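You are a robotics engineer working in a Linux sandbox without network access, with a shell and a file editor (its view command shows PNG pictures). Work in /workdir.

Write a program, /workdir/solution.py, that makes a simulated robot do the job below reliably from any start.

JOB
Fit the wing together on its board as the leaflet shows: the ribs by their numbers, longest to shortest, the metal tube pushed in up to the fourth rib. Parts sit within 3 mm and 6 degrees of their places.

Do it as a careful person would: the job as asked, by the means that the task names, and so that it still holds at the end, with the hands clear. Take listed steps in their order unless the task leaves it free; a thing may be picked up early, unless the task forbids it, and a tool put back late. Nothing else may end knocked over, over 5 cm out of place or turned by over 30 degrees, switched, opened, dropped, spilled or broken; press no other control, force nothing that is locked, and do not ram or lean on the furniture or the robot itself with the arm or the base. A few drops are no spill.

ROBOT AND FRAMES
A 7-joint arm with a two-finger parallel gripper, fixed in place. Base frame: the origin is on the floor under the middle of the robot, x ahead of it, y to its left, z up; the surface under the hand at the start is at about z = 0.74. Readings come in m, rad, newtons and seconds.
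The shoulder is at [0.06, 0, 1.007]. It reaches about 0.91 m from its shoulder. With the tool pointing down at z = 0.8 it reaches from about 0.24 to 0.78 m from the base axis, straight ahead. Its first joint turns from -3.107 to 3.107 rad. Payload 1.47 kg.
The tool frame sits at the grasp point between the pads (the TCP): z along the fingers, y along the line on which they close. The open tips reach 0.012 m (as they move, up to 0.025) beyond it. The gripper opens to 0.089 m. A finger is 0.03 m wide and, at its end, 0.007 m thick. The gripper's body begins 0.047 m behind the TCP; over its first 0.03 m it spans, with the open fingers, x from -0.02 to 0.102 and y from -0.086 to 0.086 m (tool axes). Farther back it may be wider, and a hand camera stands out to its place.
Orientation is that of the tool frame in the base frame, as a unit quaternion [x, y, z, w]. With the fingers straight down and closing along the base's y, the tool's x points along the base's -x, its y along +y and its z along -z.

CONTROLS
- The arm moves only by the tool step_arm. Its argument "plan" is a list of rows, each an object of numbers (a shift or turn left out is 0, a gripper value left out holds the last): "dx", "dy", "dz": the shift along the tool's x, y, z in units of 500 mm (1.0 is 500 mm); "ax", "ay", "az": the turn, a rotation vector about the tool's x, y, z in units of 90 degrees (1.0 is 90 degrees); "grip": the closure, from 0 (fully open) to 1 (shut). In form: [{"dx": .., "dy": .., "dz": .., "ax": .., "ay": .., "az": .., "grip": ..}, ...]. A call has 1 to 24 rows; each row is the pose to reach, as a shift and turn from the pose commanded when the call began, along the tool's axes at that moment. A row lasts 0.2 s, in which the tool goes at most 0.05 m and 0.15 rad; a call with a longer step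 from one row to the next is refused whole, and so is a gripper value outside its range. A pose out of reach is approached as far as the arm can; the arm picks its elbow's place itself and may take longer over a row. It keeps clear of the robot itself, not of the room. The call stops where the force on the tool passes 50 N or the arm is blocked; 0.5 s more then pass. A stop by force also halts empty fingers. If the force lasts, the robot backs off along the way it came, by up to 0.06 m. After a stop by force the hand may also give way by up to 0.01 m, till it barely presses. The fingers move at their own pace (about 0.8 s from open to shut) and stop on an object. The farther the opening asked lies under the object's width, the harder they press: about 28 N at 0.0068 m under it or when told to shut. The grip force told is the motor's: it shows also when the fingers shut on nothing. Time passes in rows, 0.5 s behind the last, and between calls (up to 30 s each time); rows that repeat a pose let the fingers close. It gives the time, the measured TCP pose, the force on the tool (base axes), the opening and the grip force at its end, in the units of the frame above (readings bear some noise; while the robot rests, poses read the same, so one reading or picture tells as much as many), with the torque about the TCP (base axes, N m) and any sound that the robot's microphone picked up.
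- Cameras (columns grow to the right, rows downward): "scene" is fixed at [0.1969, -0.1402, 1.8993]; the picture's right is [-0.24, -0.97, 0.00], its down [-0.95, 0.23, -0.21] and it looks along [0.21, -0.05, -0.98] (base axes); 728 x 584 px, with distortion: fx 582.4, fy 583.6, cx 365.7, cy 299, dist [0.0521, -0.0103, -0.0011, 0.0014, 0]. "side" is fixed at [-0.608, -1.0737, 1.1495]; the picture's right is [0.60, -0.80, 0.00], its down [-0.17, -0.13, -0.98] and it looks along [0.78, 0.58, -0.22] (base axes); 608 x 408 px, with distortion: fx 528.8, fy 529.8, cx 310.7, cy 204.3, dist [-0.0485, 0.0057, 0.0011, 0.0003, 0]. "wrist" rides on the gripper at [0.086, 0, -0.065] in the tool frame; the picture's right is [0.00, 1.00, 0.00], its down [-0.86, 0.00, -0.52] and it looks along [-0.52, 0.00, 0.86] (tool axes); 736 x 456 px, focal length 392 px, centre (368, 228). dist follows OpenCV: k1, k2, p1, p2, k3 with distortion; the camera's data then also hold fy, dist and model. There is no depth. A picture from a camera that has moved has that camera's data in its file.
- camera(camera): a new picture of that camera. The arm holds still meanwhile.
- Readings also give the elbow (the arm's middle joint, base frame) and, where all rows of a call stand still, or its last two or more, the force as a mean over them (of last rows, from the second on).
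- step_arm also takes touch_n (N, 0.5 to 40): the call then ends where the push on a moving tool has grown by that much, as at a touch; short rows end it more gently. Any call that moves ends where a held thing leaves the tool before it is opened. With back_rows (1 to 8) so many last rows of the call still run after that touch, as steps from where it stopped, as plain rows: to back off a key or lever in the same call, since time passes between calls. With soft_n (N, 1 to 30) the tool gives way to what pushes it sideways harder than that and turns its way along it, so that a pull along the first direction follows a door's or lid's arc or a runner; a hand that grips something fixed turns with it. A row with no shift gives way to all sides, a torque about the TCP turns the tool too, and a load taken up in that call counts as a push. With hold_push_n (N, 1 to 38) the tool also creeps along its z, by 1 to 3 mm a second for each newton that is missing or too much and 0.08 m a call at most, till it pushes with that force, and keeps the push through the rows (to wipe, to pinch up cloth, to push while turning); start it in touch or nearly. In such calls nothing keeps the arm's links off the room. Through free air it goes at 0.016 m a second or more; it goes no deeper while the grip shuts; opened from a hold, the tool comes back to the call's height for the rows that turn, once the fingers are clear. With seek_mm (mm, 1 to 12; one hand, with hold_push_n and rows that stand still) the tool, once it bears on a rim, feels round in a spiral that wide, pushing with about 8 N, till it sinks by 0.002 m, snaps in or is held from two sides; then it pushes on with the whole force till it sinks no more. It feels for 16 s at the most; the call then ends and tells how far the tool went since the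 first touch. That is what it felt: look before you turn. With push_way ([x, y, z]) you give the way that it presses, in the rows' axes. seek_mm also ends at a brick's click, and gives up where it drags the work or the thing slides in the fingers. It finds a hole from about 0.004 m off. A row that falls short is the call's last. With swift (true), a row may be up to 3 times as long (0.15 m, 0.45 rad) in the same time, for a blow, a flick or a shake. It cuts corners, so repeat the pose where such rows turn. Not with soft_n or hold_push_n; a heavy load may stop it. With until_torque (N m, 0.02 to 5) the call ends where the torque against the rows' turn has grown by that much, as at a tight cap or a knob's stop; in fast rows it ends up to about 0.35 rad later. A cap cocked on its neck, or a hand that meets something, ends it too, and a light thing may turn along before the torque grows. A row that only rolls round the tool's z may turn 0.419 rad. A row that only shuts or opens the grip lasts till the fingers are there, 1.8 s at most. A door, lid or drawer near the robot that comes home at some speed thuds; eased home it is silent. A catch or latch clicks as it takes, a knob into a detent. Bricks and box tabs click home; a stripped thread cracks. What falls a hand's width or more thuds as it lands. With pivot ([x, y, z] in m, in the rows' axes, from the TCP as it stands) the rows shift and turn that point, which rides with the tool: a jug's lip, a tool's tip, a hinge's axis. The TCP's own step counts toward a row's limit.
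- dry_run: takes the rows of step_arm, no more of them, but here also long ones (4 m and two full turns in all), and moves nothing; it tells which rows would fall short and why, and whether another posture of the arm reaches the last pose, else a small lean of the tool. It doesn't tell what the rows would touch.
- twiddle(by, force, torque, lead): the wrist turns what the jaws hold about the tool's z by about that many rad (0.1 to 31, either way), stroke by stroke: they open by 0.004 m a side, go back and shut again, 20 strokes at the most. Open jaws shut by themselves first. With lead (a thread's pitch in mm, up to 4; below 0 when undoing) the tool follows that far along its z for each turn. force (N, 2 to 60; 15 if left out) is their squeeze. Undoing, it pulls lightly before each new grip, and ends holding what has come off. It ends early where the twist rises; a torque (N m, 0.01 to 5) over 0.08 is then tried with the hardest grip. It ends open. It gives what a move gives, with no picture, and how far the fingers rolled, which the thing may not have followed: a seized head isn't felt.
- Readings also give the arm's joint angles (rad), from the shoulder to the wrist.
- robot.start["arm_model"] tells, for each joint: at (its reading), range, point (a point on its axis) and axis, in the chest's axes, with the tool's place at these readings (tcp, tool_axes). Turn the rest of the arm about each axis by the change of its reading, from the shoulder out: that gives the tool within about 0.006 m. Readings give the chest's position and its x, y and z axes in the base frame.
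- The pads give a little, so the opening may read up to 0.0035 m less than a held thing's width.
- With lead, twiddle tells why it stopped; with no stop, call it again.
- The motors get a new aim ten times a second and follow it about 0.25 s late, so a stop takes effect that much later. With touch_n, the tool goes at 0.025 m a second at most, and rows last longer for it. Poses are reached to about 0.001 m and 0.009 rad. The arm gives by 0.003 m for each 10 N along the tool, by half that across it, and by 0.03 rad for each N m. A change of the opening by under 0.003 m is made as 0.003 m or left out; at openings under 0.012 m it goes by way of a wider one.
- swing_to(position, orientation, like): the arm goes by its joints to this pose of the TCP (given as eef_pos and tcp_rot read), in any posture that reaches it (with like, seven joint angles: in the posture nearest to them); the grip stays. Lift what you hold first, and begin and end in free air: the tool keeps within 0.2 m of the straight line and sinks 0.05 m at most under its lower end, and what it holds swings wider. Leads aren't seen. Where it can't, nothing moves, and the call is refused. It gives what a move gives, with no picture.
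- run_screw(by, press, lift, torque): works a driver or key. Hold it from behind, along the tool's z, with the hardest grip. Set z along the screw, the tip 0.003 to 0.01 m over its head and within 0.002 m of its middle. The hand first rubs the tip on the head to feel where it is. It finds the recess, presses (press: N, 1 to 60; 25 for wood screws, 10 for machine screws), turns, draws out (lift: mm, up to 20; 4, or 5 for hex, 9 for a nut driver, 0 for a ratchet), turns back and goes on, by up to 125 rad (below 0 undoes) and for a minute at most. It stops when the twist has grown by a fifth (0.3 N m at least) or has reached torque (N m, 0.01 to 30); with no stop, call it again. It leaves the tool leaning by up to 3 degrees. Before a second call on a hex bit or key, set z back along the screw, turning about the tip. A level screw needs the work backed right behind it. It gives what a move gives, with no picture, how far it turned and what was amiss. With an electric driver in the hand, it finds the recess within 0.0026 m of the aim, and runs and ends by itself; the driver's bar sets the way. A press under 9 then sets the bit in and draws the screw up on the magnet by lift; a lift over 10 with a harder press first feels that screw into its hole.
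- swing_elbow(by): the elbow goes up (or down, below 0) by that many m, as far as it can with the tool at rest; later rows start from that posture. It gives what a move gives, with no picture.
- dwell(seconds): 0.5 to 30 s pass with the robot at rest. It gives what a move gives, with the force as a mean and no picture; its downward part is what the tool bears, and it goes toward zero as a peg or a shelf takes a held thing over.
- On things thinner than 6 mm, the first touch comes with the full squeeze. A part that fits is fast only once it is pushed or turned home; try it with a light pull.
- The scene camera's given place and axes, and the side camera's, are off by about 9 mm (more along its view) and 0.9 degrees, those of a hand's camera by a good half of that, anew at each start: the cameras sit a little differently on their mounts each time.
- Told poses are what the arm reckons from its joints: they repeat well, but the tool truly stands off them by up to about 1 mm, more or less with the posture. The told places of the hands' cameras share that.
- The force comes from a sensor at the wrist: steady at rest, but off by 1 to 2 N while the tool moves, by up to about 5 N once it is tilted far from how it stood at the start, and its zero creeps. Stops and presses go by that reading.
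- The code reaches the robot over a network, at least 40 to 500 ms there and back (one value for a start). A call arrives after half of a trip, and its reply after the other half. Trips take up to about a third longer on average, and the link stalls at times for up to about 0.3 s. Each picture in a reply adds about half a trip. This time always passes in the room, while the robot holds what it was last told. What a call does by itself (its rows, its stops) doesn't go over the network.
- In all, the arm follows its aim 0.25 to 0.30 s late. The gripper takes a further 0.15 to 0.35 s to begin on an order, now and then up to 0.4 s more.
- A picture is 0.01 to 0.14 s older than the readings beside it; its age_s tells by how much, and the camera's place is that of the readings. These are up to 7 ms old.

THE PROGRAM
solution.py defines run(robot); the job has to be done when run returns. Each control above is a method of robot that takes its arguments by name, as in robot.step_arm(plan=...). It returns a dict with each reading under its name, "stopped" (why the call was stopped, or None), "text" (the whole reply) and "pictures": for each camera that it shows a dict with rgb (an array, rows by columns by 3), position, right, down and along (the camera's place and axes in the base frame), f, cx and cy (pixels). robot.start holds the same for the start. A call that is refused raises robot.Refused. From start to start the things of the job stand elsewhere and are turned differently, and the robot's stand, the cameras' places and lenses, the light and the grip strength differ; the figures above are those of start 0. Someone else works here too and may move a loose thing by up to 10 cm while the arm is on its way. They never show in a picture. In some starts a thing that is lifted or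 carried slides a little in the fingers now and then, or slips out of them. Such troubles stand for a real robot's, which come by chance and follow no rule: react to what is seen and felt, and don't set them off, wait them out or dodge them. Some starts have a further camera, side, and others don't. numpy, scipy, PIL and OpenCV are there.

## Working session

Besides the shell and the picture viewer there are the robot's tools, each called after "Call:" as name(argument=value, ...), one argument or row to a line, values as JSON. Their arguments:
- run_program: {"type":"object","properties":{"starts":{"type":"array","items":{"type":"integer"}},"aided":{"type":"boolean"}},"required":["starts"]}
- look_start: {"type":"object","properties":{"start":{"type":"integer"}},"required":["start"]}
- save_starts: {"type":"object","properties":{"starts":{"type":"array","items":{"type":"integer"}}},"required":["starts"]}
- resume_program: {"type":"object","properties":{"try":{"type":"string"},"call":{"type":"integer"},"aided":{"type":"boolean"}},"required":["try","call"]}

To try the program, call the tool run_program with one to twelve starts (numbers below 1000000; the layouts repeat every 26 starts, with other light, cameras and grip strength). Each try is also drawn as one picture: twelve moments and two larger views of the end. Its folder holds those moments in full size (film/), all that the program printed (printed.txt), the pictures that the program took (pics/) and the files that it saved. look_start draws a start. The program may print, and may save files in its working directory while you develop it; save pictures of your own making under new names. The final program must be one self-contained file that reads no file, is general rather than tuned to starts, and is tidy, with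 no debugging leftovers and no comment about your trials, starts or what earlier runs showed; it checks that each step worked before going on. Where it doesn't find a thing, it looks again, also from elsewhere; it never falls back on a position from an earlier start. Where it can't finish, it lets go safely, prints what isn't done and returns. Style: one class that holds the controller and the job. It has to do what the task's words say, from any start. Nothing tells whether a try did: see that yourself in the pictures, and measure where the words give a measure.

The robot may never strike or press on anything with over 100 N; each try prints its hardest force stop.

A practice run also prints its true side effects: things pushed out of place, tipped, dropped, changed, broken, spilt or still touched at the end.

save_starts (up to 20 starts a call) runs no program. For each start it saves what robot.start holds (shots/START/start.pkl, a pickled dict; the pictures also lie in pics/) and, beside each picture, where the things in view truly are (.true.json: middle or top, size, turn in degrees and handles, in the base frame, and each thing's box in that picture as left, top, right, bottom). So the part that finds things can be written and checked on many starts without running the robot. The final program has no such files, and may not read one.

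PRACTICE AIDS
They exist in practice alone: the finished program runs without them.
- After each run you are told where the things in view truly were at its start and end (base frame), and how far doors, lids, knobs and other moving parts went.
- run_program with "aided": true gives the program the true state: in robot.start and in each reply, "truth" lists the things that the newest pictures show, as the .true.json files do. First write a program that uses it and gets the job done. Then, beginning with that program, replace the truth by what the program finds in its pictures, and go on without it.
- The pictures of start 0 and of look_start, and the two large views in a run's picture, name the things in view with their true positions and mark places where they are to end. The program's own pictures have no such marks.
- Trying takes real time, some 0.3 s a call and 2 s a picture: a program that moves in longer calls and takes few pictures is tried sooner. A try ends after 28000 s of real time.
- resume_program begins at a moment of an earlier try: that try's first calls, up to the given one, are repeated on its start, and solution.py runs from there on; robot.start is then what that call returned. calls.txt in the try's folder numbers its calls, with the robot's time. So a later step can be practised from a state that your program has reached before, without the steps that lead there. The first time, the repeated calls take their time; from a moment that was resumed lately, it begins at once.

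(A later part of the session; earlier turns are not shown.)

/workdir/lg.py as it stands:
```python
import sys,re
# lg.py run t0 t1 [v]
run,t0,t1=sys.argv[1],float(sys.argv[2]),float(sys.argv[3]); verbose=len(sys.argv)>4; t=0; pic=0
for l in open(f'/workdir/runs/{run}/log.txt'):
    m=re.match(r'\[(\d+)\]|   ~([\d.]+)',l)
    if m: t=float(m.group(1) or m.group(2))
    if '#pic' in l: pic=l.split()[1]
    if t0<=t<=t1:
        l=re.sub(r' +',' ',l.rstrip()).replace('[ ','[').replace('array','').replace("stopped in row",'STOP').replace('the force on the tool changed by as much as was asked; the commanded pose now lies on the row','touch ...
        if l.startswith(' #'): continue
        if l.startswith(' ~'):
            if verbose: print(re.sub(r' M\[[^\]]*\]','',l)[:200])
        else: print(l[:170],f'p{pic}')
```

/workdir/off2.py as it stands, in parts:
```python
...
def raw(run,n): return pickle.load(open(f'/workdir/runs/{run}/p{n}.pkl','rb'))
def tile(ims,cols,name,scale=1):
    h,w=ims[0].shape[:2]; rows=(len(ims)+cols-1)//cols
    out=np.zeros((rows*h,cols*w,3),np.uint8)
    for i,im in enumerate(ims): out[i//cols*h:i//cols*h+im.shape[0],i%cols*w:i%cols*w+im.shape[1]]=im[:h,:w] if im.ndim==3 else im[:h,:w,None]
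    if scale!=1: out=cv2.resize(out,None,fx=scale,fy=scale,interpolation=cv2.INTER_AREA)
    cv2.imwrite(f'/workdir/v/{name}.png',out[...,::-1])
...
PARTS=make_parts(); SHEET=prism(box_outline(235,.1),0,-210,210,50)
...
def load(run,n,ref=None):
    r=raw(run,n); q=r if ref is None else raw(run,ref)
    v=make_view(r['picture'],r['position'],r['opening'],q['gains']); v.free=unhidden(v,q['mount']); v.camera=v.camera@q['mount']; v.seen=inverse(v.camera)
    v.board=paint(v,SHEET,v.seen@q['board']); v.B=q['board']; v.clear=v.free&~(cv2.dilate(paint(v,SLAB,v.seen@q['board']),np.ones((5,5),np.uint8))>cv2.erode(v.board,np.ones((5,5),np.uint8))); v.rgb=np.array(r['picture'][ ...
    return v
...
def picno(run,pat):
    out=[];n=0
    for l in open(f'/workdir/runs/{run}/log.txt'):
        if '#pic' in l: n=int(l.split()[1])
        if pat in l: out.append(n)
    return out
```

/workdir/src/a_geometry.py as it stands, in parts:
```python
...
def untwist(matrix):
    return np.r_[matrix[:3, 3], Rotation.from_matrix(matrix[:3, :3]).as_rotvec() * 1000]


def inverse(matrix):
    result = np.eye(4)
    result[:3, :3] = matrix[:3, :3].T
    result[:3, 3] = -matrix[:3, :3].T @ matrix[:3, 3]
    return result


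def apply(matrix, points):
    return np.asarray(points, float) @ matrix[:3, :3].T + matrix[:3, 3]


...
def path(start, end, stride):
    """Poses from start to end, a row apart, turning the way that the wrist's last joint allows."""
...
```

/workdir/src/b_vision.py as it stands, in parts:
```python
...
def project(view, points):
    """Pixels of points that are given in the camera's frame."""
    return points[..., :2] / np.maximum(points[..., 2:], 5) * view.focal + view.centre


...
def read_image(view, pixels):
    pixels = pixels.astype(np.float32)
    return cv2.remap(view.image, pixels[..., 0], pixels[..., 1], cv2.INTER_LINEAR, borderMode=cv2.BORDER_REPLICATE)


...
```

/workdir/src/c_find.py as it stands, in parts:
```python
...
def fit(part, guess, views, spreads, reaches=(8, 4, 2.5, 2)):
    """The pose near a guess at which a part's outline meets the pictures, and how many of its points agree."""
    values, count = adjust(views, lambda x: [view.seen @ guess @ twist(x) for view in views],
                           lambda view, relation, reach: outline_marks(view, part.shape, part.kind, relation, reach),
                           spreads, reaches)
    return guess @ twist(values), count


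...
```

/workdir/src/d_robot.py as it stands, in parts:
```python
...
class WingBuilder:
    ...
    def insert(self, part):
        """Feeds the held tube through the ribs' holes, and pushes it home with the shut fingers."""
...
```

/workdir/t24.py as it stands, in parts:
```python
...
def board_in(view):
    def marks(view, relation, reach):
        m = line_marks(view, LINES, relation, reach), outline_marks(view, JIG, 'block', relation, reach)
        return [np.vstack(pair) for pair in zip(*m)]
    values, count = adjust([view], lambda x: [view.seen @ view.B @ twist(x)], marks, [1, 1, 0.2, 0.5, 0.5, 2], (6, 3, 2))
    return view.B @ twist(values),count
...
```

```bash
cd /workdir; python lg.py 017_start24 265 356 v| cut -c1-150 | grep -v "g0.[01]$" | tail -62
```

```text
[271] in rack rib 1 [434.4 424.9 744. ] ypr[14.2 0. 0. ] p31
[271] in rack rib 5 [440.9 399.6 744. ] ypr[14.3 0. 0. ] p31
[271] in rack rib 8 [447.3 374.5 744. ] ypr[14.3 0. 0. ] p31
[271] in rack rib 2 [453.7 349.2 744. ] ypr[14.3 0. 0. ] p31
[271] in rack rib 7 [460.1 324. 744. ] ypr[14.3 0. 0. ] p31
[271] in rack rib 4 [466.5 298.7 744. ] ypr[14.3 0. 0. ] p31
[271] grip 0.0 [10. 0. 31.6] ypr[0. 0. 180.] [444.1 427.3 775.6] ypr[14.2 0. -180. ] p31
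 ~276.5 at [431.1 424. 865. ] h14 e[-0.4 -0.2 0.2 2.2 -1.7 1.8] F[0.1, -0.5, -0.6] o13.7 g0.0 swing
[279] hover [0.2 -0.1 0.2 -0. 0. 0.4] 94 0.39 p32
 ~283.8 at [444.3 427.3 775.7] h14 e[-0.8 0.1 0.6 2.2 -1.7 2.3] F[-0.3, -0.3, -0.4] o13.7 g0.0 {5}
 ~285.4 at [444.3 427.3 775.7] h14 e[-0.8 0.1 0.5 2.2 -1.7 2.3] F[0.0, -0.2, -0.6] o3.9 g25.9
 ~287.0 at [444.3 427.3 805.7] h14 e[-0.3 -0.2 0.5 2.2 -1.7 2.3] F[-0.2, -0.1, -0.4] o3.9 g25.7
 ~289.6 at [438.7 158.9 815.1] h0 e[0. 0.8 0.4 -4. 1.7 0.4] F[-0.4, 0.1, -0.8] o3.9 g25.7
[291] board [-0.09 0.23 -0.01 -0.03 -0.03 0.39] 177 p33
[291] in hand [0.23 0.17 0. -0. -0. -0.45] 74 p33
 ~292.2 at [438.6 158.9 808.1] h0 e[0.3 0.3 0.1 -4. -0.2 -0.8] F[0.0, -0.3, -0.2] o3.9 g26.1
 ~296.0 at [438.6 158.9 788.1] h0 e[0.2 0.2 -3.2 -4. 1.8 -0.8] F[-0.6, -0.3, 0.0] o3.9 g25.7 {5} STOP 14: touch's line, as far along as the tool got
[296] lowered [0.2 0.2 -0.2 -4. 1.8 -0.8] p33
 ~302.0 at [423.3 88.9 865. ] h0 e[0. 0. -0.2 -1.9 0. -1.7] F[0.1, -0.1, -0.3] o88.5 g0.3 swing
[304] board [-0.17 0.11 -0.02 -0.03 0.07 0.23] 318 p34
[304] inspected rib 1 [-0. -0.2 -0.7 0. -3.4 -1.6] 113 1.0 p34
[304] ===== rib 2 p34
[304] grip 0.0 [7. 0. 31.6] ypr[0. 0. 180.] [460.5 350.9 775.6] ypr[14.3 0. -180. ] p34
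 ~308.0 at [450.4 348.4 865. ] h14 e[-0.2 -0.5 0.5 -2. -0.2 -1.5] F[-0.2, -0.4, -0.4] o13.7 g0.1 swing
[310] hover [-0.1 0.1 0.3 0. -0. 0.7] 112 0.39 p35
 ~313.9 at [460.3 351. 775.8] h14 e[0.1 0.3 -0.2 -1.7 -2.2 -0.8] F[-0.4, 0.2, -0.3] o13.7 g0.0 {5}
 ~315.5 at [460.3 351. 775.8] h14 e[-0. 0.4 -0.1 -1.7 -2.2 -0.8] F[-0.4, -0.3, -0.3] o3.9 g25.5
 ~317.1 at [460.3 351. 805.8] h14 e[-0.3 0.5 0. -1.7 -2.2 -0.8] F[-0.2, 0.1, -0.8] o3.9 g25.9
 ~319.8 at [437.8 114.9 815.7] h0 e[-0.6 -0.1 0.3 -4. -5.8 0.4] F[-0.5, -0.1, -0.5] o3.9 g25.5
[321] board [-0.44 0.13 0.29 -0.14 0.02 -0.69] 183 p36
[321] in hand [0.82 0.19 -0. -0. 0. -0.48] 68 p36
 ~322.4 at [437.2 115.2 809. ] h0 e[0.3 0.4 -0.3 -4. -3.6 0.1] F[-0.2, 0.1, -0.7] o3.9 g26.3
 ~325.8 at [437.2 115.2 789. ] h0 e[0.1 0.3 -5.3 -2. 2.4 0.1] F[0.1, 0.1, 0.1] o3.9 g25.8 {5} STOP 13: touch's line, as far along as the tool got
[326] lowered [0.1 0.3 -2.3 -2. 2.4 0.1] p36
 ~326.8 at [437.2 115.2 797.3] h0 e[0.3 0.3 -0.1 -2. 0.4 0.1] F[0.0, -0.1, -1.0] o3.9 g25.8
 ~327.8 at [438.2 115.2 797.3] h0 e[-0.7 0.3 -0.2 -2. 0.4 0.1] F[0.0, 0.1, -1.1] o3.9 g25.9
 ~329.6 at [438.2 115.2 789. ] h0 e[-0.4 0.1 -5.2 -2. 0.4 0.1] F[-0.8, -0.1, -0.2] o3.9 g26.1 {5} STOP 5: touch's line, as far along as the tool got
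[330] lowered [-0.4 0.1 -2.2 -2. 0.4 0.1] p36
 ~330.6 at [438.2 115.2 797.2] h0 e[-0.5 0.1 0. -2. 0.4 0.1] F[-0.5, -0.2, -0.9] o3.9 g25.7
 ~331.6 at [436.2 115.2 797.2] h0 e[0.9 0.4 -0.5 -2. 4.4 0.1] F[2.5, 0.2, -1.5] o3.9 g26.5
 ~333.3 at [436.2 115.2 789. ] h0 e[1. 0.3 -5.5 -2. 4.4 0.1] F[2.3, -1.0, -0.4] o3.9 g25.8 {5} STOP 5: touch's line, as far along as the tool got
[333] lowered [1. 0.3 -2.5 -2. 4.4 0.1] p36
 ~334.2 at [436.2 115.2 797.5] h0 e[-0.2 0.5 0.2 -2. 6.4 0.1] F[2.6, 0.1, -1.6] o3.9 g26.3
 ~335.2 at [439.4 115.2 797.5] h0 e[-1.8 0.1 0.5 -2. 0.4 -1.9] F[-2.8, -0.2, -0.3] o3.9 g25.6
 ~336.8 at [439.4 115.2 789. ] h0 e[-1. -0.2 -5.3 -2. 0.4 -1.9] F[-0.6, -0.2, -0.5] o3.9 g26.1 {5} STOP 4: touch's line, as far along as the tool got
[337] lowered [-1. -0.2 -2.3 -2. 0.4 -1.9] p36
 ~337.8 at [439.4 115.2 797.3] h0 e[-0.8 0.6 0.2 -2. -3.6 -1.9] F[-2.1, 0.0, -1.4] o3.9 g26.2
 ~338.8 at [435. 115.2 797.3] h0 e[1.7 0.3 -1. -2. 6.4 0.1] F[2.6, -0.1, -0.7] o3.9 g26.7
 ~340.9 at [435. 115.2 789. ] h0 e[1.7 -0.2 -5.5 2. 6.4 0.1] F[2.3, 0.0, -0.7] o3.9 g26.1 {5} STOP 6: touch's line, as far along as the tool got
[341] lowered [1.7 -0.2 -2.5 2. 6.4 0.1] p36
 ~341.8 at [435. 115.2 797.5] h0 e[0.7 0.2 0.2 2. 6.4 0.1] F[2.5, 0.4, -0.9] o3.9 g26.0
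 ~342.8 at [440.7 115.2 797.5] h0 e[-2.7 0.5 0.9 -0. -3.6 0.1] F[-3.2, -0.6, -0.4] o3.9 g25.8
 ~344.5 at [440.7 115.2 789. ] h0 e[-1.7 0.6 -5.3 2. 2.4 -1.9] F[-2.2, 0.2, 0.2] o3.9 g25.8 {5} STOP 5: touch's line, as far along as the tool got
[344] lowered [-1.7 0.6 -2.3 2. 2.4 -1.9] p36
 ~345.5 at [440.7 115.2 797.3] h0 e[-1.4 0.7 1.1 -0. -3.6 0.1] F[-3.3, -0.1, -1.4] o3.9 g26.6
 ~346.5 at [433.7 115.2 797.3] h0 e[2.3 0.2 -1.5 2. 10.4 0.1] F[3.0, -0.5, 0.1] o3.9 g26.0
 ~348.6 at [433.7 115.2 789. ] h0 e[2.5 0.1 -5.6 2. 8.4 0.1] F[2.3, 0.2, -1.1] o3.9 g26.3 {5} STOP 6: touch's line, as far along as the tool got
[349] lowered [2.5 0.1 -2.6 2. 8.4 0.1] p36
 ~349.5 at [433.7 115.2 797.6] h0 e[0.5 0.6 1.3 -0. 6.4 0.1] F[2.3, -0.8, -1.5] o3.9 g25.6
 ~350.5 at [437.2 115.2 797.6] h0 e[-1.8 0.1 1.3 -0. -1.6 -1.9] F[-2.7, -0.3, -1.0] o3.9 g26.8
 ~352.1 at [437.2 115.2 789. ] h0 e[-0.9 -0.1 -5.3 -0. 2.4 0.1] F[-1.1, -0.3, -0.4] o3.9 g25.9 {5} STOP 4: touch's line, as far along as the tool got
[352] lowered [-0.9 -0.1 -2.3 -0. 2.4 0.1] p36
```

```bash
cd /workdir; cat > t25.py <<'E'
from off2 import *
from t24 import board_in
tube=PARTS[-1]
for run in sorted(glob.glob('runs/01[27]*')):
    run=run[5:]
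    ns=picno(run,'poked')
    if not ns: continue
    v=load(run,ns[0]); held=v.raw['held']; at=v.tool@held
    v.free=v.free.copy()
    place,c=fit(tube,at,[v],[3,1,2,0.01,20,10],(6,4,2,2))
    d=untwist(inverse(at)@place)
    nose=apply(inverse(at)@place,(85,0,4))-[85,0,4]
    print(run,ns[0],c,d.round(1),'nose',nose.round(1),'tool pitch',untwist(inverse(v.B@tube.place)@at).round(1)[3:])
E
python t25.py
python - <<'E'
import os,sys
os.chdir('/workdir'); sys.path.insert(0,'.')
from off2 import *
from t24 import board_in
ims=[]
for run in ('017_start18','017_start14','017_start21'):
  for name,k in (('rib 1',4),('rib 2',5),('rib 3',6)):
    n=picno(run,'inspected carbon')[0]
    v=load(run,n); b,_=board_in(v); p=PARTS[k]
    ys,zs=np.meshgrid(np.arange(-7,33,0.1),np.arange(27,0,-0.1))
    pts=np.dstack([np.full_like(ys,p.place[0,3]+2),ys,zs])
    im=read_image(v,project(v,apply(v.seen@b,pts))).clip(0,255).astype(np.uint8)
    cv2.circle(im,(200,150),40,(0,255,255),1); ims.append(im)
tile(ims,3,'a')
E
```

```text
012_start1 72 17 [-0.2 -0.  -4.1  0.  10.  -5.9] nose [-0.1 -0.5 -5. ] tool pitch [-2.   1.6  4.6]
012_start13 68 26 [-0.   0.1 -0.9 -0.   1.4  4.4] nose [-0.   0.4 -1. ] tool pitch [-0.1 -3.   1.7]
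012_start4 68 29 [-0.   0.2 -3.2 -0.   2.9 -1.2] nose [-0.   0.1 -3.4] tool pitch [2.5 0.5 4.1]
012_start6 71 27 [-1.  -0.  -1.6  0.   9.6 -0.1] nose [-1.  -0.1 -2.5] tool pitch [3.2 3.7 1.4]
017_start14 69 27 [-0.9  0.5 -2.2 -0.   8.9 -9.9] nose [-0.8 -0.4 -3. ] tool pitch [-2.   6.7 -0.8]
017_start15 69 21 [ -1.    0.3  -1.5   0.    6.4 -11.6] nose [-1.  -0.7 -2.1] tool pitch [2.4 1.4 1.4]
017_start17 69 31 [-1.8  0.3 -3.1  0.  13.7 -8.5] nose [-1.8 -0.4 -4.2] tool pitch [-1.2  6.2  0.7]
017_start18 69 31 [-2.6 -0.5 -2.4  0.  20.9 -4.6] nose [-2.5 -0.9 -4.1] tool pitch [2.2 1.8 4.3]
017_start19 69 28 [-0.7 -0.4 -2.  -0.   9.1 -3. ] nose [-0.7 -0.7 -2.8] tool pitch [ 3.8 -0.2  0. ]
017_start20 69 18 [-0.1 -0.2 -5.5  0.  10.1  7.3] nose [-0.1  0.4 -6.4] tool pitch [2.3 3.9 0.9]
017_start21 69 31 [-0.2 -0.1 -1.1 -0.   3.1  3. ] nose [-0.2  0.1 -1.4] tool pitch [3.  0.1 0.3]
017_start23 73 39 [-1.2 -0.1 -2.9  0.  16.  -2.3] nose [-1.1 -0.3 -4.3] tool pitch [4.7 0.7 3.3]
017_start24 73 16 [-0.1  0.3 -5.9 -0.   9.  -5.9] nose [-0.1 -0.2 -6.7] tool pitch [2.1 0.7 4.4]
017_start51 75 17 [  0.1   0.4  -1.   -0.   -1.1 -15.9] nose [ 0.1 -0.9 -0.9] tool pitch [3.4 1.6 2.9]
```

View /workdir/v/a.png

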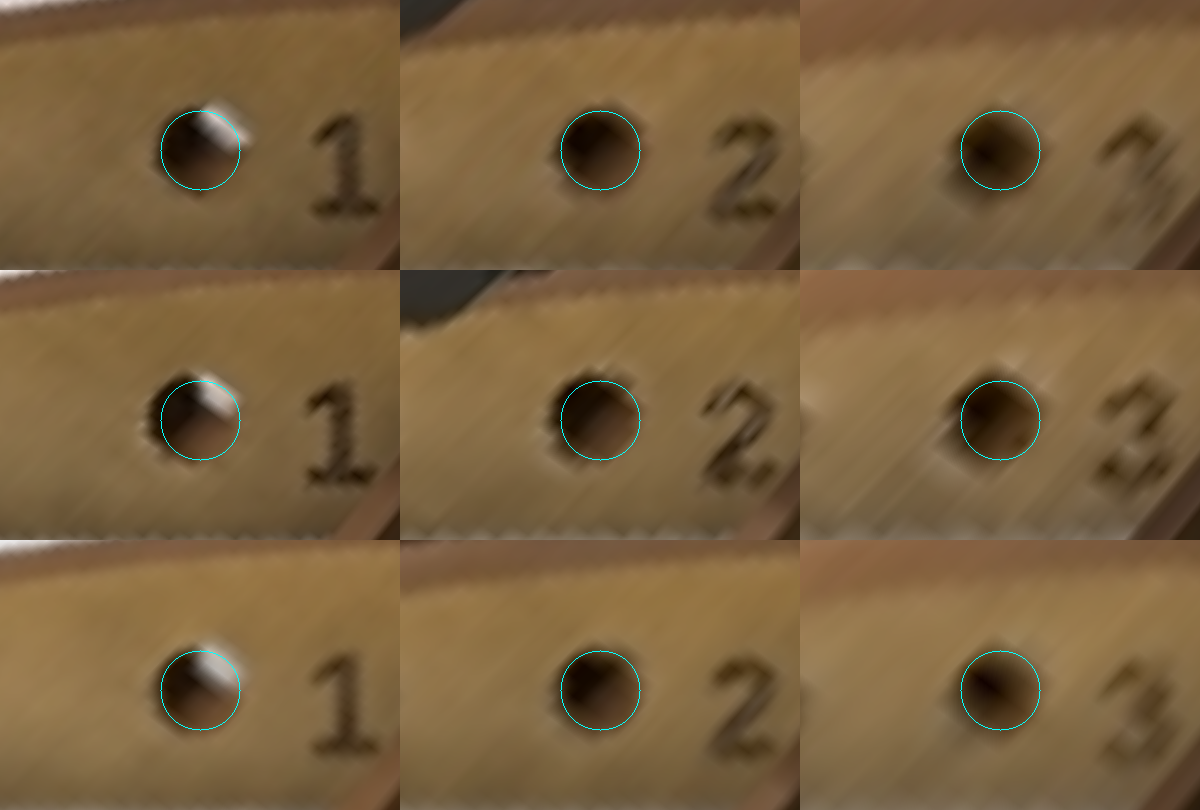

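```bash
cd /workdir; python lg.py 017_start16 0 540 | cut -c1-170
```

```text
[0] ===== main spar p0
[26] calibrated [-0.88 0.43 0.33 2.91 -2.38 -9.21 2.55 -1.59 -0. 13.54] 7612 p8
[30] guesses [(0.51, ([653., 111.])), (0.5, ([621., 112.]))] p9
[34] measured main spar 0 [655.2 104.7 730.7] ypr[51.4 -1.5 -1.2] 0.6 False p10
[38] measured main spar 0 [624. 111.4 734.6] ypr[-133.6 -0.3 1.2] 0.53 False p11
[41] guesses [(0.53, ([653., 111.])), (0.49, ([621., 112.]))] p12
[45] measured main spar 0 [655.3 104.8 730.6] ypr[51.4 -1.4 -1.2] 0.6 False p13
[48] measured main spar 0 [624.3 111.5 734. ] ypr[-133.6 -0.4 1.3] 0.52 False p14
[52] guesses [(0.55, ([652., 109.])), (0.5, ([621., 112.]))] p15
[55] measured main spar 0 [653.5 103. 731.7] ypr[51.5 -1.9 -1.2] 0.57 False p16
[59] measured main spar 0 [624.2 111.4 733.7] ypr[-133.6 -0.5 1.2] 0.53 False p17
[62] guesses [(0.52, ([653., 111.])), (0.5, ([621., 112.]))] p18
[66] measured main spar 0 [655.2 104.8 730.7] ypr[51.4 -1.3 -1.2] 0.6 False p19
[69] measured main spar 0 [620.9 109.7 742.3] ypr[46.4 0.5 -1.6] 0.51 False p20
[73] guesses [(0.54, ([652., 109.])), (0.49, ([621., 112.]))] p21
[76] measured main spar 0 [653.9 103.2 730.9] ypr[51.3 -1.3 -1.3] 0.55 False p22
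[80] measured main spar 0 [624.2 111.4 733.8] ypr[-133.6 -0.6 1.4] 0.52 False p23
[83] guesses [(0.52, ([653., 111.])), (0.49, ([621., 112.]))] p24
[87] measured main spar 0 [655.7 105. 729.9] ypr[-128.6 1.3 1.3] 0.58 False p25
[90] measured main spar 0 [624.2 111.4 733.8] ypr[-133.6 -0.7 1.4] 0.52 False p26
[94] guesses [(0.52, ([653., 111.])), (0.5, ([621., 112.]))] p27
[98] measured main spar 0 [655. 104.6 731.2] ypr[51.5 -1.7 -1.3] 0.59 False p28
[101] measured main spar 0 [624.2 111.4 733.7] ypr[-133.6 -0.7 1.3] 0.52 False p29
[101] TROUBLE main spar it is nowhere to be seen p29
[104] ===== main spar p29
[111] guesses [(0.77, ([598., 54.])), (1.41, ([598., 97.])), (1.88, ([665., 31.])), (0.51, ([661., -46.])), (1.49, ([687., 11.]))] p30
[124] identified leading edge 0 [671.3 34.4 753.2] ypr[46.5 -0.2 -0.1] 0.86 p32
[140] identified trailing edge 0 [699.7 6.4 752.6] ypr[46.5 -0.2 -0.1] 0.72 p34
[157] identified main spar 0 [603. 100.8 752.7] ypr[46.4 -0.2 -0.2] 0.7 p36
[157] grip 0.69 [-103. 0. 28.6] ypr[0. 0. 180.] [532. 26.1 781.3] ypr[46.4 0. 180. ] p36
[166] hover [0. -1.4 0. 0. 0. -0.3] 112 0.62 p37
[178] board [-4.3 0.45 0.5 0.68 0.28 -0.82] 630 p38
[178] in hand [0. 0. 0. 0. 0. 0.] 0 p38
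[181] lowered [0.3 -0.4 -7.4 -0.7 -1.6 -3.9] p38
[184] lowered [0.3 0. -7.3 -0.7 -1.6 -3.9] p38
[188] lowered [-0.2 -0.1 -7.3 -0.7 -1.6 -3.9] p38
[191] lowered [0.1 -0.1 -7.5 -0.7 -1.6 -3.9] p38
[195] lowered [-0.4 0.1 -7.4 -0.7 -1.6 -3.9] p38
[198] lowered [0. 0.1 -7.4 -0.7 -1.6 -3.9] p38
[201] lowered [-0.3 -0. -7.3 -0.7 -1.6 -3.9] p38
[204] lowered [0.3 0. -7.4 -0.7 -1.6 -3.9] p38
[214] board [-2.13 0.18 1.01 0.02 0.65 -0.05] 412 p39
[214] inspected main spar [0. -0.1 5.4 0. 16.9 1. ] 13 8.2 p39
[214] TROUBLE main spar it does not sit in its place p39
[216] ===== main spar p39
[222] guesses [(0.74, ([431., 297.])), (1.79, ([672., 36.])), (0.63, ([604., 58.])), (0.44, ([525., 42.]))] p40
[236] identified leading edge 0 [668.2 38.2 752.8] ypr[46.4 -0.2 -0.1] 0.85 p42
[255] identified main spar 0 [423.8 305.5 769.3] ypr[136.7 -0.2 -0.1] 0.86 p44
[255] grip 0.0 [0. 0. 28.6] ypr[0. 0. 180.] [423.8 305.5 797.8] ypr[136.7 0. 180. ] p44
[265] hover [0. -1.3 0. 0. 0. -0.5] 243 0.83 p45
[280] board [-4.46 -0.9 0.27 0.61 -0.02 -0.87] 448 p46
[280] in hand [0. 0. 0. 0. 0. 0.] 0 p46
[283] lowered [-0. -0. -8.5 3.1 1.1 -3.9] p46
[287] lowered [0.2 0.2 -8.5 2. 3.7 -3.9] p46
[290] lowered [0.2 -0.1 -8.2 3.1 1.1 -3.9] p46
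[293] lowered [0.2 0.1 -8.2 3.1 1.1 -3.9] p46
[297] lowered [0.6 0.2 -8.5 3.1 1.1 -3.9] p46
[300] lowered [0.1 -0.2 -9. 3.4 -3.4 2.4] p46
[304] lowered [0.1 -0.2 -9. 2.3 -0.8 2.4] p46
[307] lowered [-0. -0.6 -8.9 2.3 -0.8 2.4] p46
[316] board [-2.35 0.25 0.95 0.04 0.71 -0.32] 425 p47
[316] inspected main spar [0. -0.1 3.7 -43.6 0. -3140.1] 5 336.1 p47
[316] TROUBLE main spar it does not sit in its place p47
[319] ===== main spar p47
[324] guesses [(1.89, ([420., 295.])), (1.77, ([671., 34.])), (0.62, ([603., 57.])), (0.44, ([526., 42.]))] p48
[339] identified main spar -90 [415.4 300.2 769.3] ypr[135.7 -0.3 0.1] 0.76 p50
[339] grip 0.0 [0. 0. 24.] ypr[0. 0. 180.] [415.4 300.2 793.3] ypr[135.7 0. 180. ] p50
[349] hover [-0. -1.3 -0. 0. -0. -0.7] 162 0.28 p51
[372] tipped 109 0.0 p52
[378] TROUBLE main spar it slipped out of the fingers p52
[381] ===== main spar p52
[388] guesses [(1.97, ([535., 372.])), (0.76, ([600., 59.])), (1.83, ([671., 34.])), (1.76, ([693., 17.]))] p53
[402] identified leading edge 90 [535.1 378.9 744.2] ypr[-53.2 0.2 0.3] 0.85 p55
[419] identified leading edge 0 [668.2 38.2 752.6] ypr[46.4 -0.3 -0.1] 0.85 p57
[441] identified trailing edge 0 [708.3 22.4 718.5] ypr[46.2 0.5 0. ] 0.42 p59
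[457] identified rear spar 0 [599.6 60.9 753.4] ypr[51.7 -0.2 -0.1] 0.82 p61
[466] guesses [(0.79, ([598., 58.])), (1.88, ([666., 38.])), (1.48, ([694., 7.])), (1.97, ([538., 361.])), (0.4, ([658., 126.])), (0.46, ([574., 37.]))] p62
[478] identified leading edge 90 [542.7 368.3 744.4] ypr[-53.2 0.2 0.3] 0.85 p64
[496] identified leading edge 0 [668.1 38.1 753. ] ypr[46.4 -0.2 -0.1] 0.86 p66
[518] identified main spar 0 [699.2 -0.4 744.5] ypr[46.2 0.2 -0. ] 0.37 p68
[518] grip 3.16 [24. 0. 28.6] ypr[0. 0. 180.] [715.8 17. 773. ] ypr[46.2 0. 180. ] p68
[531] hover [0. -2.7 -0. -0. -0. -0.3] 85 -0.1 p69
[534] TROUBLE main spar the fingers did not get round it p69
```

View /workdir/runs/017_start16/film.png

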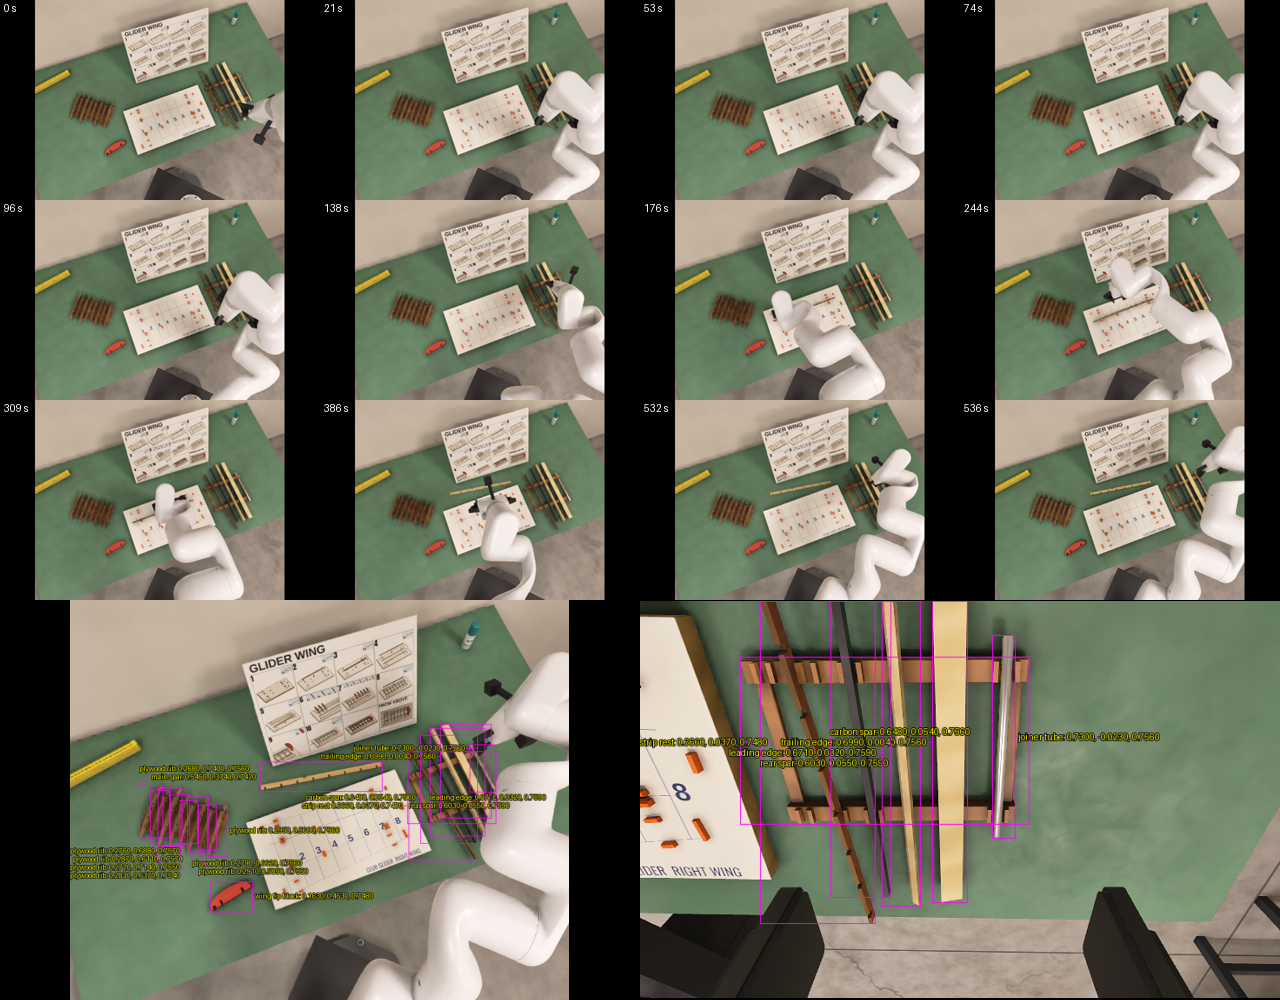

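```bash
cd /workdir; awk '/~1[0-9]\.|~2[0-9]\.|~3[0-2]\.|~10[0-9]\.|refused/' runs/017_start16/log.txt | sed 's/  */ /g' | cut -c1-420 | head -44; grep -m9 "#pic" runs/017_start16/log.txt
```

```text
 ~11.5 at [332.1 348.3 865. ] h-45 e[ 291.4 119.2 -186.7 -52.2 83.2 1111.6] F[0.2, 0.0, -0.2] M[0.0, 0.03, 0.0] o88.9 g0.0 out of reach, approached as far as the arm can: row 1 (row 1: the arm would meet the robot's body; short by 0.04 m and 0.122 rad)
 ~12.3 at [332.1 348.3 840.6] h-45 e[ 291.5 119.3 -211.1 -52.2 83.2 1111.6] F[0.3, -0.1, -0.2] M[0.01, 0.06, -0.01] o88.9 g0.1 out of reach, approached as far as the arm can: row 1 (row 1: the arm would meet the robot's body; short by 0.042 m and 0.122 rad)
 ~14.6 at [487.7 192.7 865. ] h-45 e[ 71.5 119.3 -186.7 -52.2 83.2 1111.6] F[0.2, 0.0, -0.2] M[0.01, 0.04, -0.01] o88.9 g0.0 out of reach, approached as far as the arm can: row 1 (row 1: the arm would meet the robot's body; short by 0.026 m and 0.122 rad)
 ~15.5 at [487.7 192.7 840.6] h-45 e[ 71.5 119.3 -211.1 -52.2 83.2 1111.6] F[0.4, -0.1, -0.2] M[0.02, 0.07, -0.01] o88.9 g0.0 out of reach, approached as far as the arm can: row 1 (row 1: the arm would meet the robot's body; short by 0.028 m and 0.122 rad)
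 ~17.7 at [467.9 203.8 865. ] h45 e[ -93.9 93.3 -197.1 -259. -2.6 2670.7] F[0.3, 0.0, -0.2] M[0.0, 0.05, -0.01] o88.9 g0.1 out of reach, approached as far as the arm can: row 1 (row 1: joint 7 at its end (1 is at the shoulder); short by 0.012 m and 0.14 rad)
 ~18.6 at [467.9 203.8 840.3] h45 e[ -91.4 93.3 -221.6 -259. -2.6 2670.7] F[0.3, -0.1, -0.1] M[0.02, 0.05, -0.01] o88.9 g0.0 out of reach, approached as far as the arm can: row 1 (row 1: joint 7 at its end (1 is at the shoulder); short by 0.013 m and 0.14 rad)
 ~21.0 at [477.9 164.4 907.2] h80 e[ -106.1 -5. -146.8 170.8 8.9 -2984.9] F[0.4, 0.0, -0.2] M[0.0, 0.06, -0.01] o88.9 g0.0 out of reach, approached as far as the arm can: row 1 (row 1: joint 7 at its end (1 is at the shoulder); short by 0.008 m and 0.14 rad)
 ~21.9 at [477.9 164.4 901.5] h80 e[ -106. -5. -152.5 170.8 8.9 -2984.9] F[0.4, 0.0, -0.2] M[0.01, 0.07, -0.01] o88.9 g0.1 out of reach, approached as far as the arm can: row 1 (row 1: joint 7 at its end (1 is at the shoulder); short by 0.008 m and 0.14 rad)
 ~24.2 at [363.1 279.2 907.2] h80 e[ -199.1 128. -148.8 170.8 8.9 -2984.9] F[0.2, 0.1, -0.3] M[0.0, 0.04, -0.01] o88.9 g0.1 out of reach, approached as far as the arm can: row 1 (row 1: the arm would meet the robot's body; short by 0.012 m and 0.14 rad)
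 ~25.1 at [363.1 279.2 888.2] h80 e[ -198.7 128. -167.7 170.8 8.9 -2984.9] F[0.3, 0.2, -0.3] M[-0.03, 0.05, -0.01] o88.9 g0.0 out of reach, approached as far as the arm can: row 1 (row 1: joint 7 at its end (1 is at the shoulder); short by 0.012 m and 0.14 rad)
 ~28.4 at [ 683.2 -13.7 1069.9] h-1 e[-207.1 -66.4 -103.7 -590.6 -309. 1792.7] F[0.3, 0.0, -0.2] M[0.01, 0.05, 0.0] o88.9 g0.1 out of reach, approached as far as the arm can: row 1 (row 1: joint 7 at its end (1 is at the shoulder); short by 0.015 m and 0.122 rad)
 ~29.2 at [ 683.2 -13.7 1069.9] h-1 e[-207.1 -66.4 -103.7 -590.6 -309. 1792.7] F[0.3, -0.1, -0.2] M[0.02, 0.05, -0.01] o88.9 g0.1 out of reach, approached as far as the arm can: row 1 (row 1: joint 7 at its end (1 is at the shoulder); short by 0.015 m and 0.122 rad)
 ~32.1 at [690.4 80.4 886.8] h-39 e[-185.2 166.4 -147.2 3.8 168.5 1218.9] F[0.3, 0.0, -0.3] M[0.0, 0.06, -0.01] o88.9 g0.0 out of reach, approached as far as the arm can: row 1 (row 1: joint 7 at its end (1 is at the shoulder); short by 0.029 m and 0.122 rad)
 ~102.4 at [ 453.9 57.8 1051.7] h-109 e[0. 0. 0. 0. 0. 0.] F[0.3, 0.1, -0.2] M[-0.01, 0.05, 0.0] o88.9 g0.1 
 ~103.7 at [ 453.9 57.8 1096.7] h-109 e[-2.2 0.2 24.4 1.2 -1.6 0.1] F[-0.2, 0.3, -0.4] M[-0.06, -0.01, 0.01] o88.9 g0.0 out of reach, approached as far as the arm can: row 3 (row 3: the arm would meet the robot's body; short by 0.013 m and 0.0 rad)
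 ~104.6 at [ 414.3 52. 1069.9] h8 e[ 35.3 -0. 18.6 -643. -280.7 1952. ] F[-0.3, 0.2, -0.4] M[-0.05, -0.03, 0.02] o88.9 g0.2 out of reach, approached as far as the arm can: row 1 (row 1: the arm would meet the robot's body; short by 0.002 m and 0.122 rad)
 ~108.9 at [ 414.3 52. 1069.9] h8 e[-0.1 0.6 -0.1 1.1 -2.7 0.6] F[-0.3, -0.1, -0.2] M[0.03, -0.05, 0.02] o88.9 g0.1 swing 
 ~109.8 at [ 414.3 52. 1069.9] h8 e[-0.2 0.3 -0.2 0.9 -0.8 0.5] F[-0.3, -0.3, -0.1] M[0.05, -0.04, 0.02] o88.9 g0.1 
   #pic 1 e[ 0.   0.   0.  -0.7 -1.6 -1.4] j[1.393, -0.724, -1.049, 1.916, -0.614, 1.627, -2.705]
   #pic 2 e[-0.1  0.1 -0.   0.2 -1.3 -1. ] j[2.608, -1.745, -0.52, 1.857, -1.403, 2.717, -3.061]
   #pic 3 e[ 0.   0.   0.   0.2 -1.3 -1. ] j[2.608, -1.745, -0.52, 1.857, -1.403, 2.717, -3.061]
   #pic 4 e[ 0.   0.   0.   0.3 -1.4 -1.4] j[2.608, -1.745, -0.52, 1.859, -1.401, 2.716, -3.058]
   #pic 5 e[ 0.   0.   0.   0.3 -1.4 -1.4] j[2.608, -1.745, -0.52, 1.859, -1.401, 2.716, -3.058]
   #pic 6 e[ 0.   0.   0.   0.3 -1.4 -1.5] j[2.608, -1.745, -0.52, 1.859, -1.401, 2.716, -3.058]
   #pic 7 e[ 0.   0.   0.   0.3 -1.4 -1.4] j[2.608, -1.745, -0.52, 1.859, -1.401, 2.716, -3.058]
   #pic 8 e[ 0.   0.   0.   0.3 -1.4 -1.4] j[2.608, -1.745, -0.52, 1.859, -1.401, 2.716, -3.058]
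   #pic 9 e[ 0.   0.   0.   0.3 -1.4 -1.4] j[2.608, -1.745, -0.52, 1.859, -1.401, 2.716, -3.058]
```

```bash
cd /workdir; head -14 runs/017_start16/log.txt | sed 's/  */ /g' | cut -c1-420; head -12 runs/017_start16/calls.txt | cut -c1-200; echo; grep -c "out of reach" runs/01[27]*/log.txt; grep -h "out of reach" runs/01[27]*/log.txt | grep -v start16 | sed 's/.*(row [0-9]*: //; s/;.*//' | sort | uniq -c
```

```text
[0] ===== main spar
 #pic 1 e[ 0. 0. 0. -0.7 -1.6 -1.4] j[1.393, -0.724, -1.049, 1.916, -0.614, 1.627, -2.705]
 ~4.4 at [ 432.8 212.6 1010.1] h-0 e[ 31. 155.2 -35. -314.9 -98.1 1869.9] F[0.2, -0.2, -0.3] M[0.03, 0.03, 0.0] o88.9 g0.0 out of reach, approached as far as the arm can: row 10 (row 10: joint 7 at its end (1 is at the shoulder); short by 0.006 m and 0.07 rad)
 ~5.3 at [423.9 277. 992.8] h45 e[-110.5 177.3 -95.7 -524.7 -65.1 2633.2] F[0.3, -0.1, -0.3] M[0.01, 0.05, -0.01] o88.9 g0.1 out of reach, approached as far as the arm can: row 1 (row 1: joint 7 at its end (1 is at the shoulder); short by 0.012 m and 0.14 rad)
 #pic 2 e[-0.1 0.1 -0. 0.2 -1.3 -1. ] j[2.608, -1.745, -0.52, 1.857, -1.403, 2.717, -3.061]
 ~8.3 at [353.6 344. 865. ] h45 e[-131.5 274.3 -186.6 -125.2 28.7 2680.7] F[0.3, -0.1, -0.4] M[0.01, 0.06, -0.01] o88.9 g0.0 out of reach, approached as far as the arm can: row 1 (row 1: the arm would meet the robot's body; short by 0.018 m and 0.14 rad)
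 ~9.2 at [353.6 344. 857.7] h45 e[-131.5 274.3 -193.9 -125.2 28.7 2680.7] F[0.3, -0.1, -0.4] M[0.01, 0.05, -0.01] o88.9 g0.0 out of reach, approached as far as the arm can: row 1 (row 1: the arm would meet the robot's body; short by 0.018 m and 0.14 rad)
 #pic 3 e[ 0. 0. 0. 0.2 -1.3 -1. ] j[2.608, -1.745, -0.52, 1.857, -1.403, 2.717, -3.061]
 ~11.5 at [332.1 348.3 865. ] h-45 e[ 291.4 119.2 -186.7 -52.2 83.2 1111.6] F[0.2, 0.0, -0.2] M[0.0, 0.03, 0.0] o88.9 g0.0 out of reach, approached as far as the arm can: row 1 (row 1: the arm would meet the robot's body; short by 0.04 m and 0.122 rad)
 ~12.3 at [332.1 348.3 840.6] h-45 e[ 291.5 119.3 -211.1 -52.2 83.2 1111.6] F[0.3, -0.1, -0.2] M[0.01, 0.06, -0.01] o88.9 g0.1 out of reach, approached as far as the arm can: row 1 (row 1: the arm would meet the robot's body; short by 0.042 m and 0.122 rad)
 #pic 4 e[ 0. 0. 0. 0.3 -1.4 -1.4] j[2.608, -1.745, -0.52, 1.859, -1.401, 2.716, -3.058]
 ~14.6 at [487.7 192.7 865. ] h-45 e[ 71.5 119.3 -186.7 -52.2 83.2 1111.6] F[0.2, 0.0, -0.2] M[0.01, 0.04, -0.01] o88.9 g0.0 out of reach, approached as far as the arm can: row 1 (row 1: the arm would meet the robot's body; short by 0.026 m and 0.122 rad)
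 ~15.5 at [487.7 192.7 840.6] h-45 e[ 71.5 119.3 -211.1 -52.2 83.2 1111.6] F[0.4, -0.1, -0.2] M[0.02, 0.07, -0.01] o88.9 g0.0 out of reach, approached as far as the arm can: row 1 (row 1: the arm would meet the robot's body; short by 0.028 m and 0.122 rad)
 #pic 5 e[ 0. 0. 0. 0.3 -1.4 -1.4] j[2.608, -1.745, -0.52, 1.859, -1.401, 2.716, -3.058]
1 1.3 s dwell
2 1.4 s camera
3 4.4 s step_arm
4 5.3 s step_arm
5 6.5 s dwell
6 6.6 s camera
7 8.3 s step_arm
8 9.2 s step_arm
9 10.3 s dwell
10 10.5 s camera
11 11.5 s step_arm
12 12.3 s step_arm

runs/012_start1/log.txt:0
runs/012_start10/log.txt:0
runs/012_start12/log.txt:0
runs/012_start13/log.txt:0
runs/012_start2/log.txt:0
runs/012_start3/log.txt:0
runs/012_start4/log.txt:0
runs/012_start5/log.txt:0
runs/012_start6/log.txt:0
runs/012_start7/log.txt:0
runs/012_start8/log.txt:0
runs/012_start9/log.txt:0
runs/017_start14/log.txt:0
runs/017_start15/log.txt:0
runs/017_start16/log.txt:58
runs/017_start17/log.txt:0
runs/017_start18/log.txt:0
runs/017_start19/log.txt:0
runs/017_start20/log.txt:0
runs/017_start21/log.txt:0
runs/017_start22/log.txt:0
runs/017_start23/log.txt:0
runs/017_start24/log.txt:0
runs/017_start51/log.txt:0
     43 joint 7 at its end (1 is at the shoulder)
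     15 the arm would meet the robot's body
```

```bash
cd /workdir; python lg.py 017_start22 50 540 | cut -c1-170 | grep -v -E "board|in hand|lowered"; python lg.py 017_start23 380 480 | cut -c1-170 | grep -v -E "board|in hand"; python - <<'E'
import os,sys
os.chdir('/workdir'); sys.path.insert(0,'.')
from off2 import *
ns=picno('017_start22','identified'); print(ns)
E
```

```text
[54] guesses [(1.95, ([678., 195.])), (0.81, ([675., 84.]))] p9
[60] measured main spar 0 [673.8 199.2 738.8] ypr[47.3 0.5 0.5] 0.95 True p10
[60] grip 0.48 [-72. 0. 28.6] ypr[0. 0. 180.] [625. 146.3 767.3] ypr[47.3 0. 180. ] p10
[67] hover [-0. -0.2 0. 0. 0. -0.7] 178 0.94 p11
[73] TROUBLE main spar it slipped out of the fingers p11
[76] ===== main spar p11
[81] guesses [(0.95, ([673., 198.])), (1.83, ([727., 45.])), (0.82, ([681., 89.])), (1.47, ([744., 16.])), (1.43, ([712., 133.]))] p12
[99] identified leading edge 0 [722.7 42.2 749.8] ypr[45.5 0.4 -0.2] 0.85 p14
[121] identified trailing edge 0 [751.2 14.6 750. ] ypr[45.5 0.3 0.4] 0.85 p16
[141] identified main spar 90 [713.4 135.9 748. ] ypr[-44.3 0.5 -0. ] 0.17 p18
[162] identified main spar 0 [673.6 198.5 737.9] ypr[47.1 0.3 0.2] 0.84 p20
[162] grip 0.48 [-72. 0. 28.6] ypr[0. 0. 180.] [624.6 145.7 766.4] ypr[47.1 0. 180. ] p20
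[172] hover [0. 0.5 -0. 0. 0. 4.8] 176 0.94 p21
[199] inspected main spar [-0. -0.3 -0.1 0. 0.4 -0.1] 298 0.3 p23
[199] ===== rear spar p23
[207] guesses [(1.86, ([674., 82.]))] p24
[213] measured rear spar 0 [677.3 85.5 751.1] ypr[45.7 0.4 -0.5] 0.85 True p25
[213] grip 0.0 [0. 0. 28.1] ypr[0. 0. 180.] [677.3 85.6 779.2] ypr[45.7 0. 180. ] p25
[220] hover [0. 0.2 -0. 0. 0. 0.1] 182 0.72 p26
[245] inspected rear spar [-0. -0.1 0.3 0. 3.7 -2.6] 269 1.0 p28
[245] ===== leading edge p28
[251] guesses [(1.93, ([724., 42.]))] p29
[259] measured leading edge 0 [722.5 42. 750.1] ypr[45.6 0.2 -0. ] 0.87 True p30
[259] grip 0.0 [0. 0. 25.3] ypr[0. 0. 180.] [722.5 42. 775.4] ypr[45.6 0. 180. ] p30
[267] hover [-0. 0.3 -0. -0. 0. 2.7] 162 0.78 p31
[293] inspected leading edge [-0. -0.3 -0.6 -0. 1.5 -3. ] 256 1.2 p33
[293] ===== trailing edge p33
[300] guesses [(1.99, ([748., 11.]))] p34
[308] measured trailing edge 0 [751. 14.3 750.2] ypr[45.6 0.2 0. ] 0.89 True p35
[308] grip 0.16 [-24. 0. 23.8] ypr[0. 0. 180.] [734.2 -2.8 774. ] ypr[45.6 0. 180. ] p35
[316] hover [-0. 0.3 0. 0. 0. 2.7] 155 0.89 p36
[325] TROUBLE trailing edge it slipped out of the fingers p36
[328] ===== trailing edge p36
[333] guesses [] p37
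[339] guesses [] p38
[346] guesses [(1.54, ([605., 92.]))] p39
[359] identified trailing edge 0 [603.3 93.9 755. ] ypr[-170.2 -1.3 -0.3] 0.53 p41
[359] grip 0.16 [-24. -0. 23.8] ypr[180. 0. 180.] [627.5 98. 778.2] ypr[9.8 1.3 180. ] p41
[364] hover [0. -1.3 0. 0. 0. 5.3] 81 0.31 p42
[369] TROUBLE trailing edge the fingers did not get round it p42
[372] ===== trailing edge p42
[378] guesses [] p43
[384] guesses [] p44
[391] guesses [(1.53, ([605., 86.]))] p45
[404] identified trailing edge 0 [603.6 87.5 755.4] ypr[-169.7 -1.1 -0.3] 0.51 p47
[404] grip 0.16 [24. -0. 23.8] ypr[180. 0. 180.] [580.4 83.2 779.6] ypr[10.3 1.1 180. ] p47
[409] hover [0. -1.2 0. -0. 0. 4.2] 71 0.28 p48
[414] TROUBLE trailing edge the fingers did not get round it p48
[416] ===== trailing edge p48
[423] guesses [] p49
[430] guesses [] p50
[436] guesses [(1.56, ([606., 80.]))] p51
[450] identified trailing edge 0 [604.7 81.5 754.7] ypr[-169.3 -1. -0.3] 0.48 p53
[450] grip 0.69 [103. -0. 23.8] ypr[180. 0. 180.] [504. 62.4 780.4] ypr[10.7 1. 180. ] p53
[455] hover [0. -1.4 0. 0. -0. 3.2] 54 0.31 p54
[460] TROUBLE trailing edge the fingers did not get round it p54
[382] inspected rib 3 [0. -0. 0.4 -0. 7.2 1.3] 124 0.9 p40
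[382] ===== rib 4 p40
[382] grip 0.0 [1. 0. 31.6] ypr[0. 0. 180.] [203. 543.2 775.6] ypr[36.9 0. -180. ] p40
[388] hover [0.5 0.1 0.3 -0. 0. 0.1] 78 0.34 p41
[396] TROUBLE rib 4 it slipped out of the fingers p41
[399] ===== rib 4 p41
[418] in rack rib 6 [108.3 667.6 744. ] ypr[36.9 0. -0. ] p44
[418] in rack rib 5 [139.7 626.1 744. ] ypr[36.9 0. -0. ] p44
[418] in rack rib 8 [155.2 605.2 744. ] ypr[36.9 0. -0. ] p44
[418] in rack rib 7 [186.4 563.6 744. ] ypr[37. 0. -0.] p44
[418] in rack rib 4 [201.2 542.1 744. ] ypr[36.7 0. 0. ] p44
[418] grip 0.0 [1. 0. 31.6] ypr[0. 0. 180.] [202. 542.7 775.6] ypr[36.7 0. -180. ] p44
[426] hover [0.4 -0.1 0.5 -0. 0. 1. ] 74 0.33 p45
[442] lowered [0.7 -0.1 -0.4 -1.2 0.8 -3.4] p46
[451] inspected rib 4 [0. 0.1 0.6 -0. -4.4 2.1] 131 0.9 p47
[451] ===== rib 5 p47
[451] grip 0.0 [0. 0. 31.6] ypr[0. 0. 180.] [139.7 626.1 775.6] ypr[36.9 0. 180. ] p47
[458] hover [0.4 -0.1 0.7 -0. 0. 0.7] 65 0.31 p48
[475] lowered [0.3 -0. -0.2 4.7 0.5 2.1] p49
[14, 16, 18, 20, 41, 47, 53]
```

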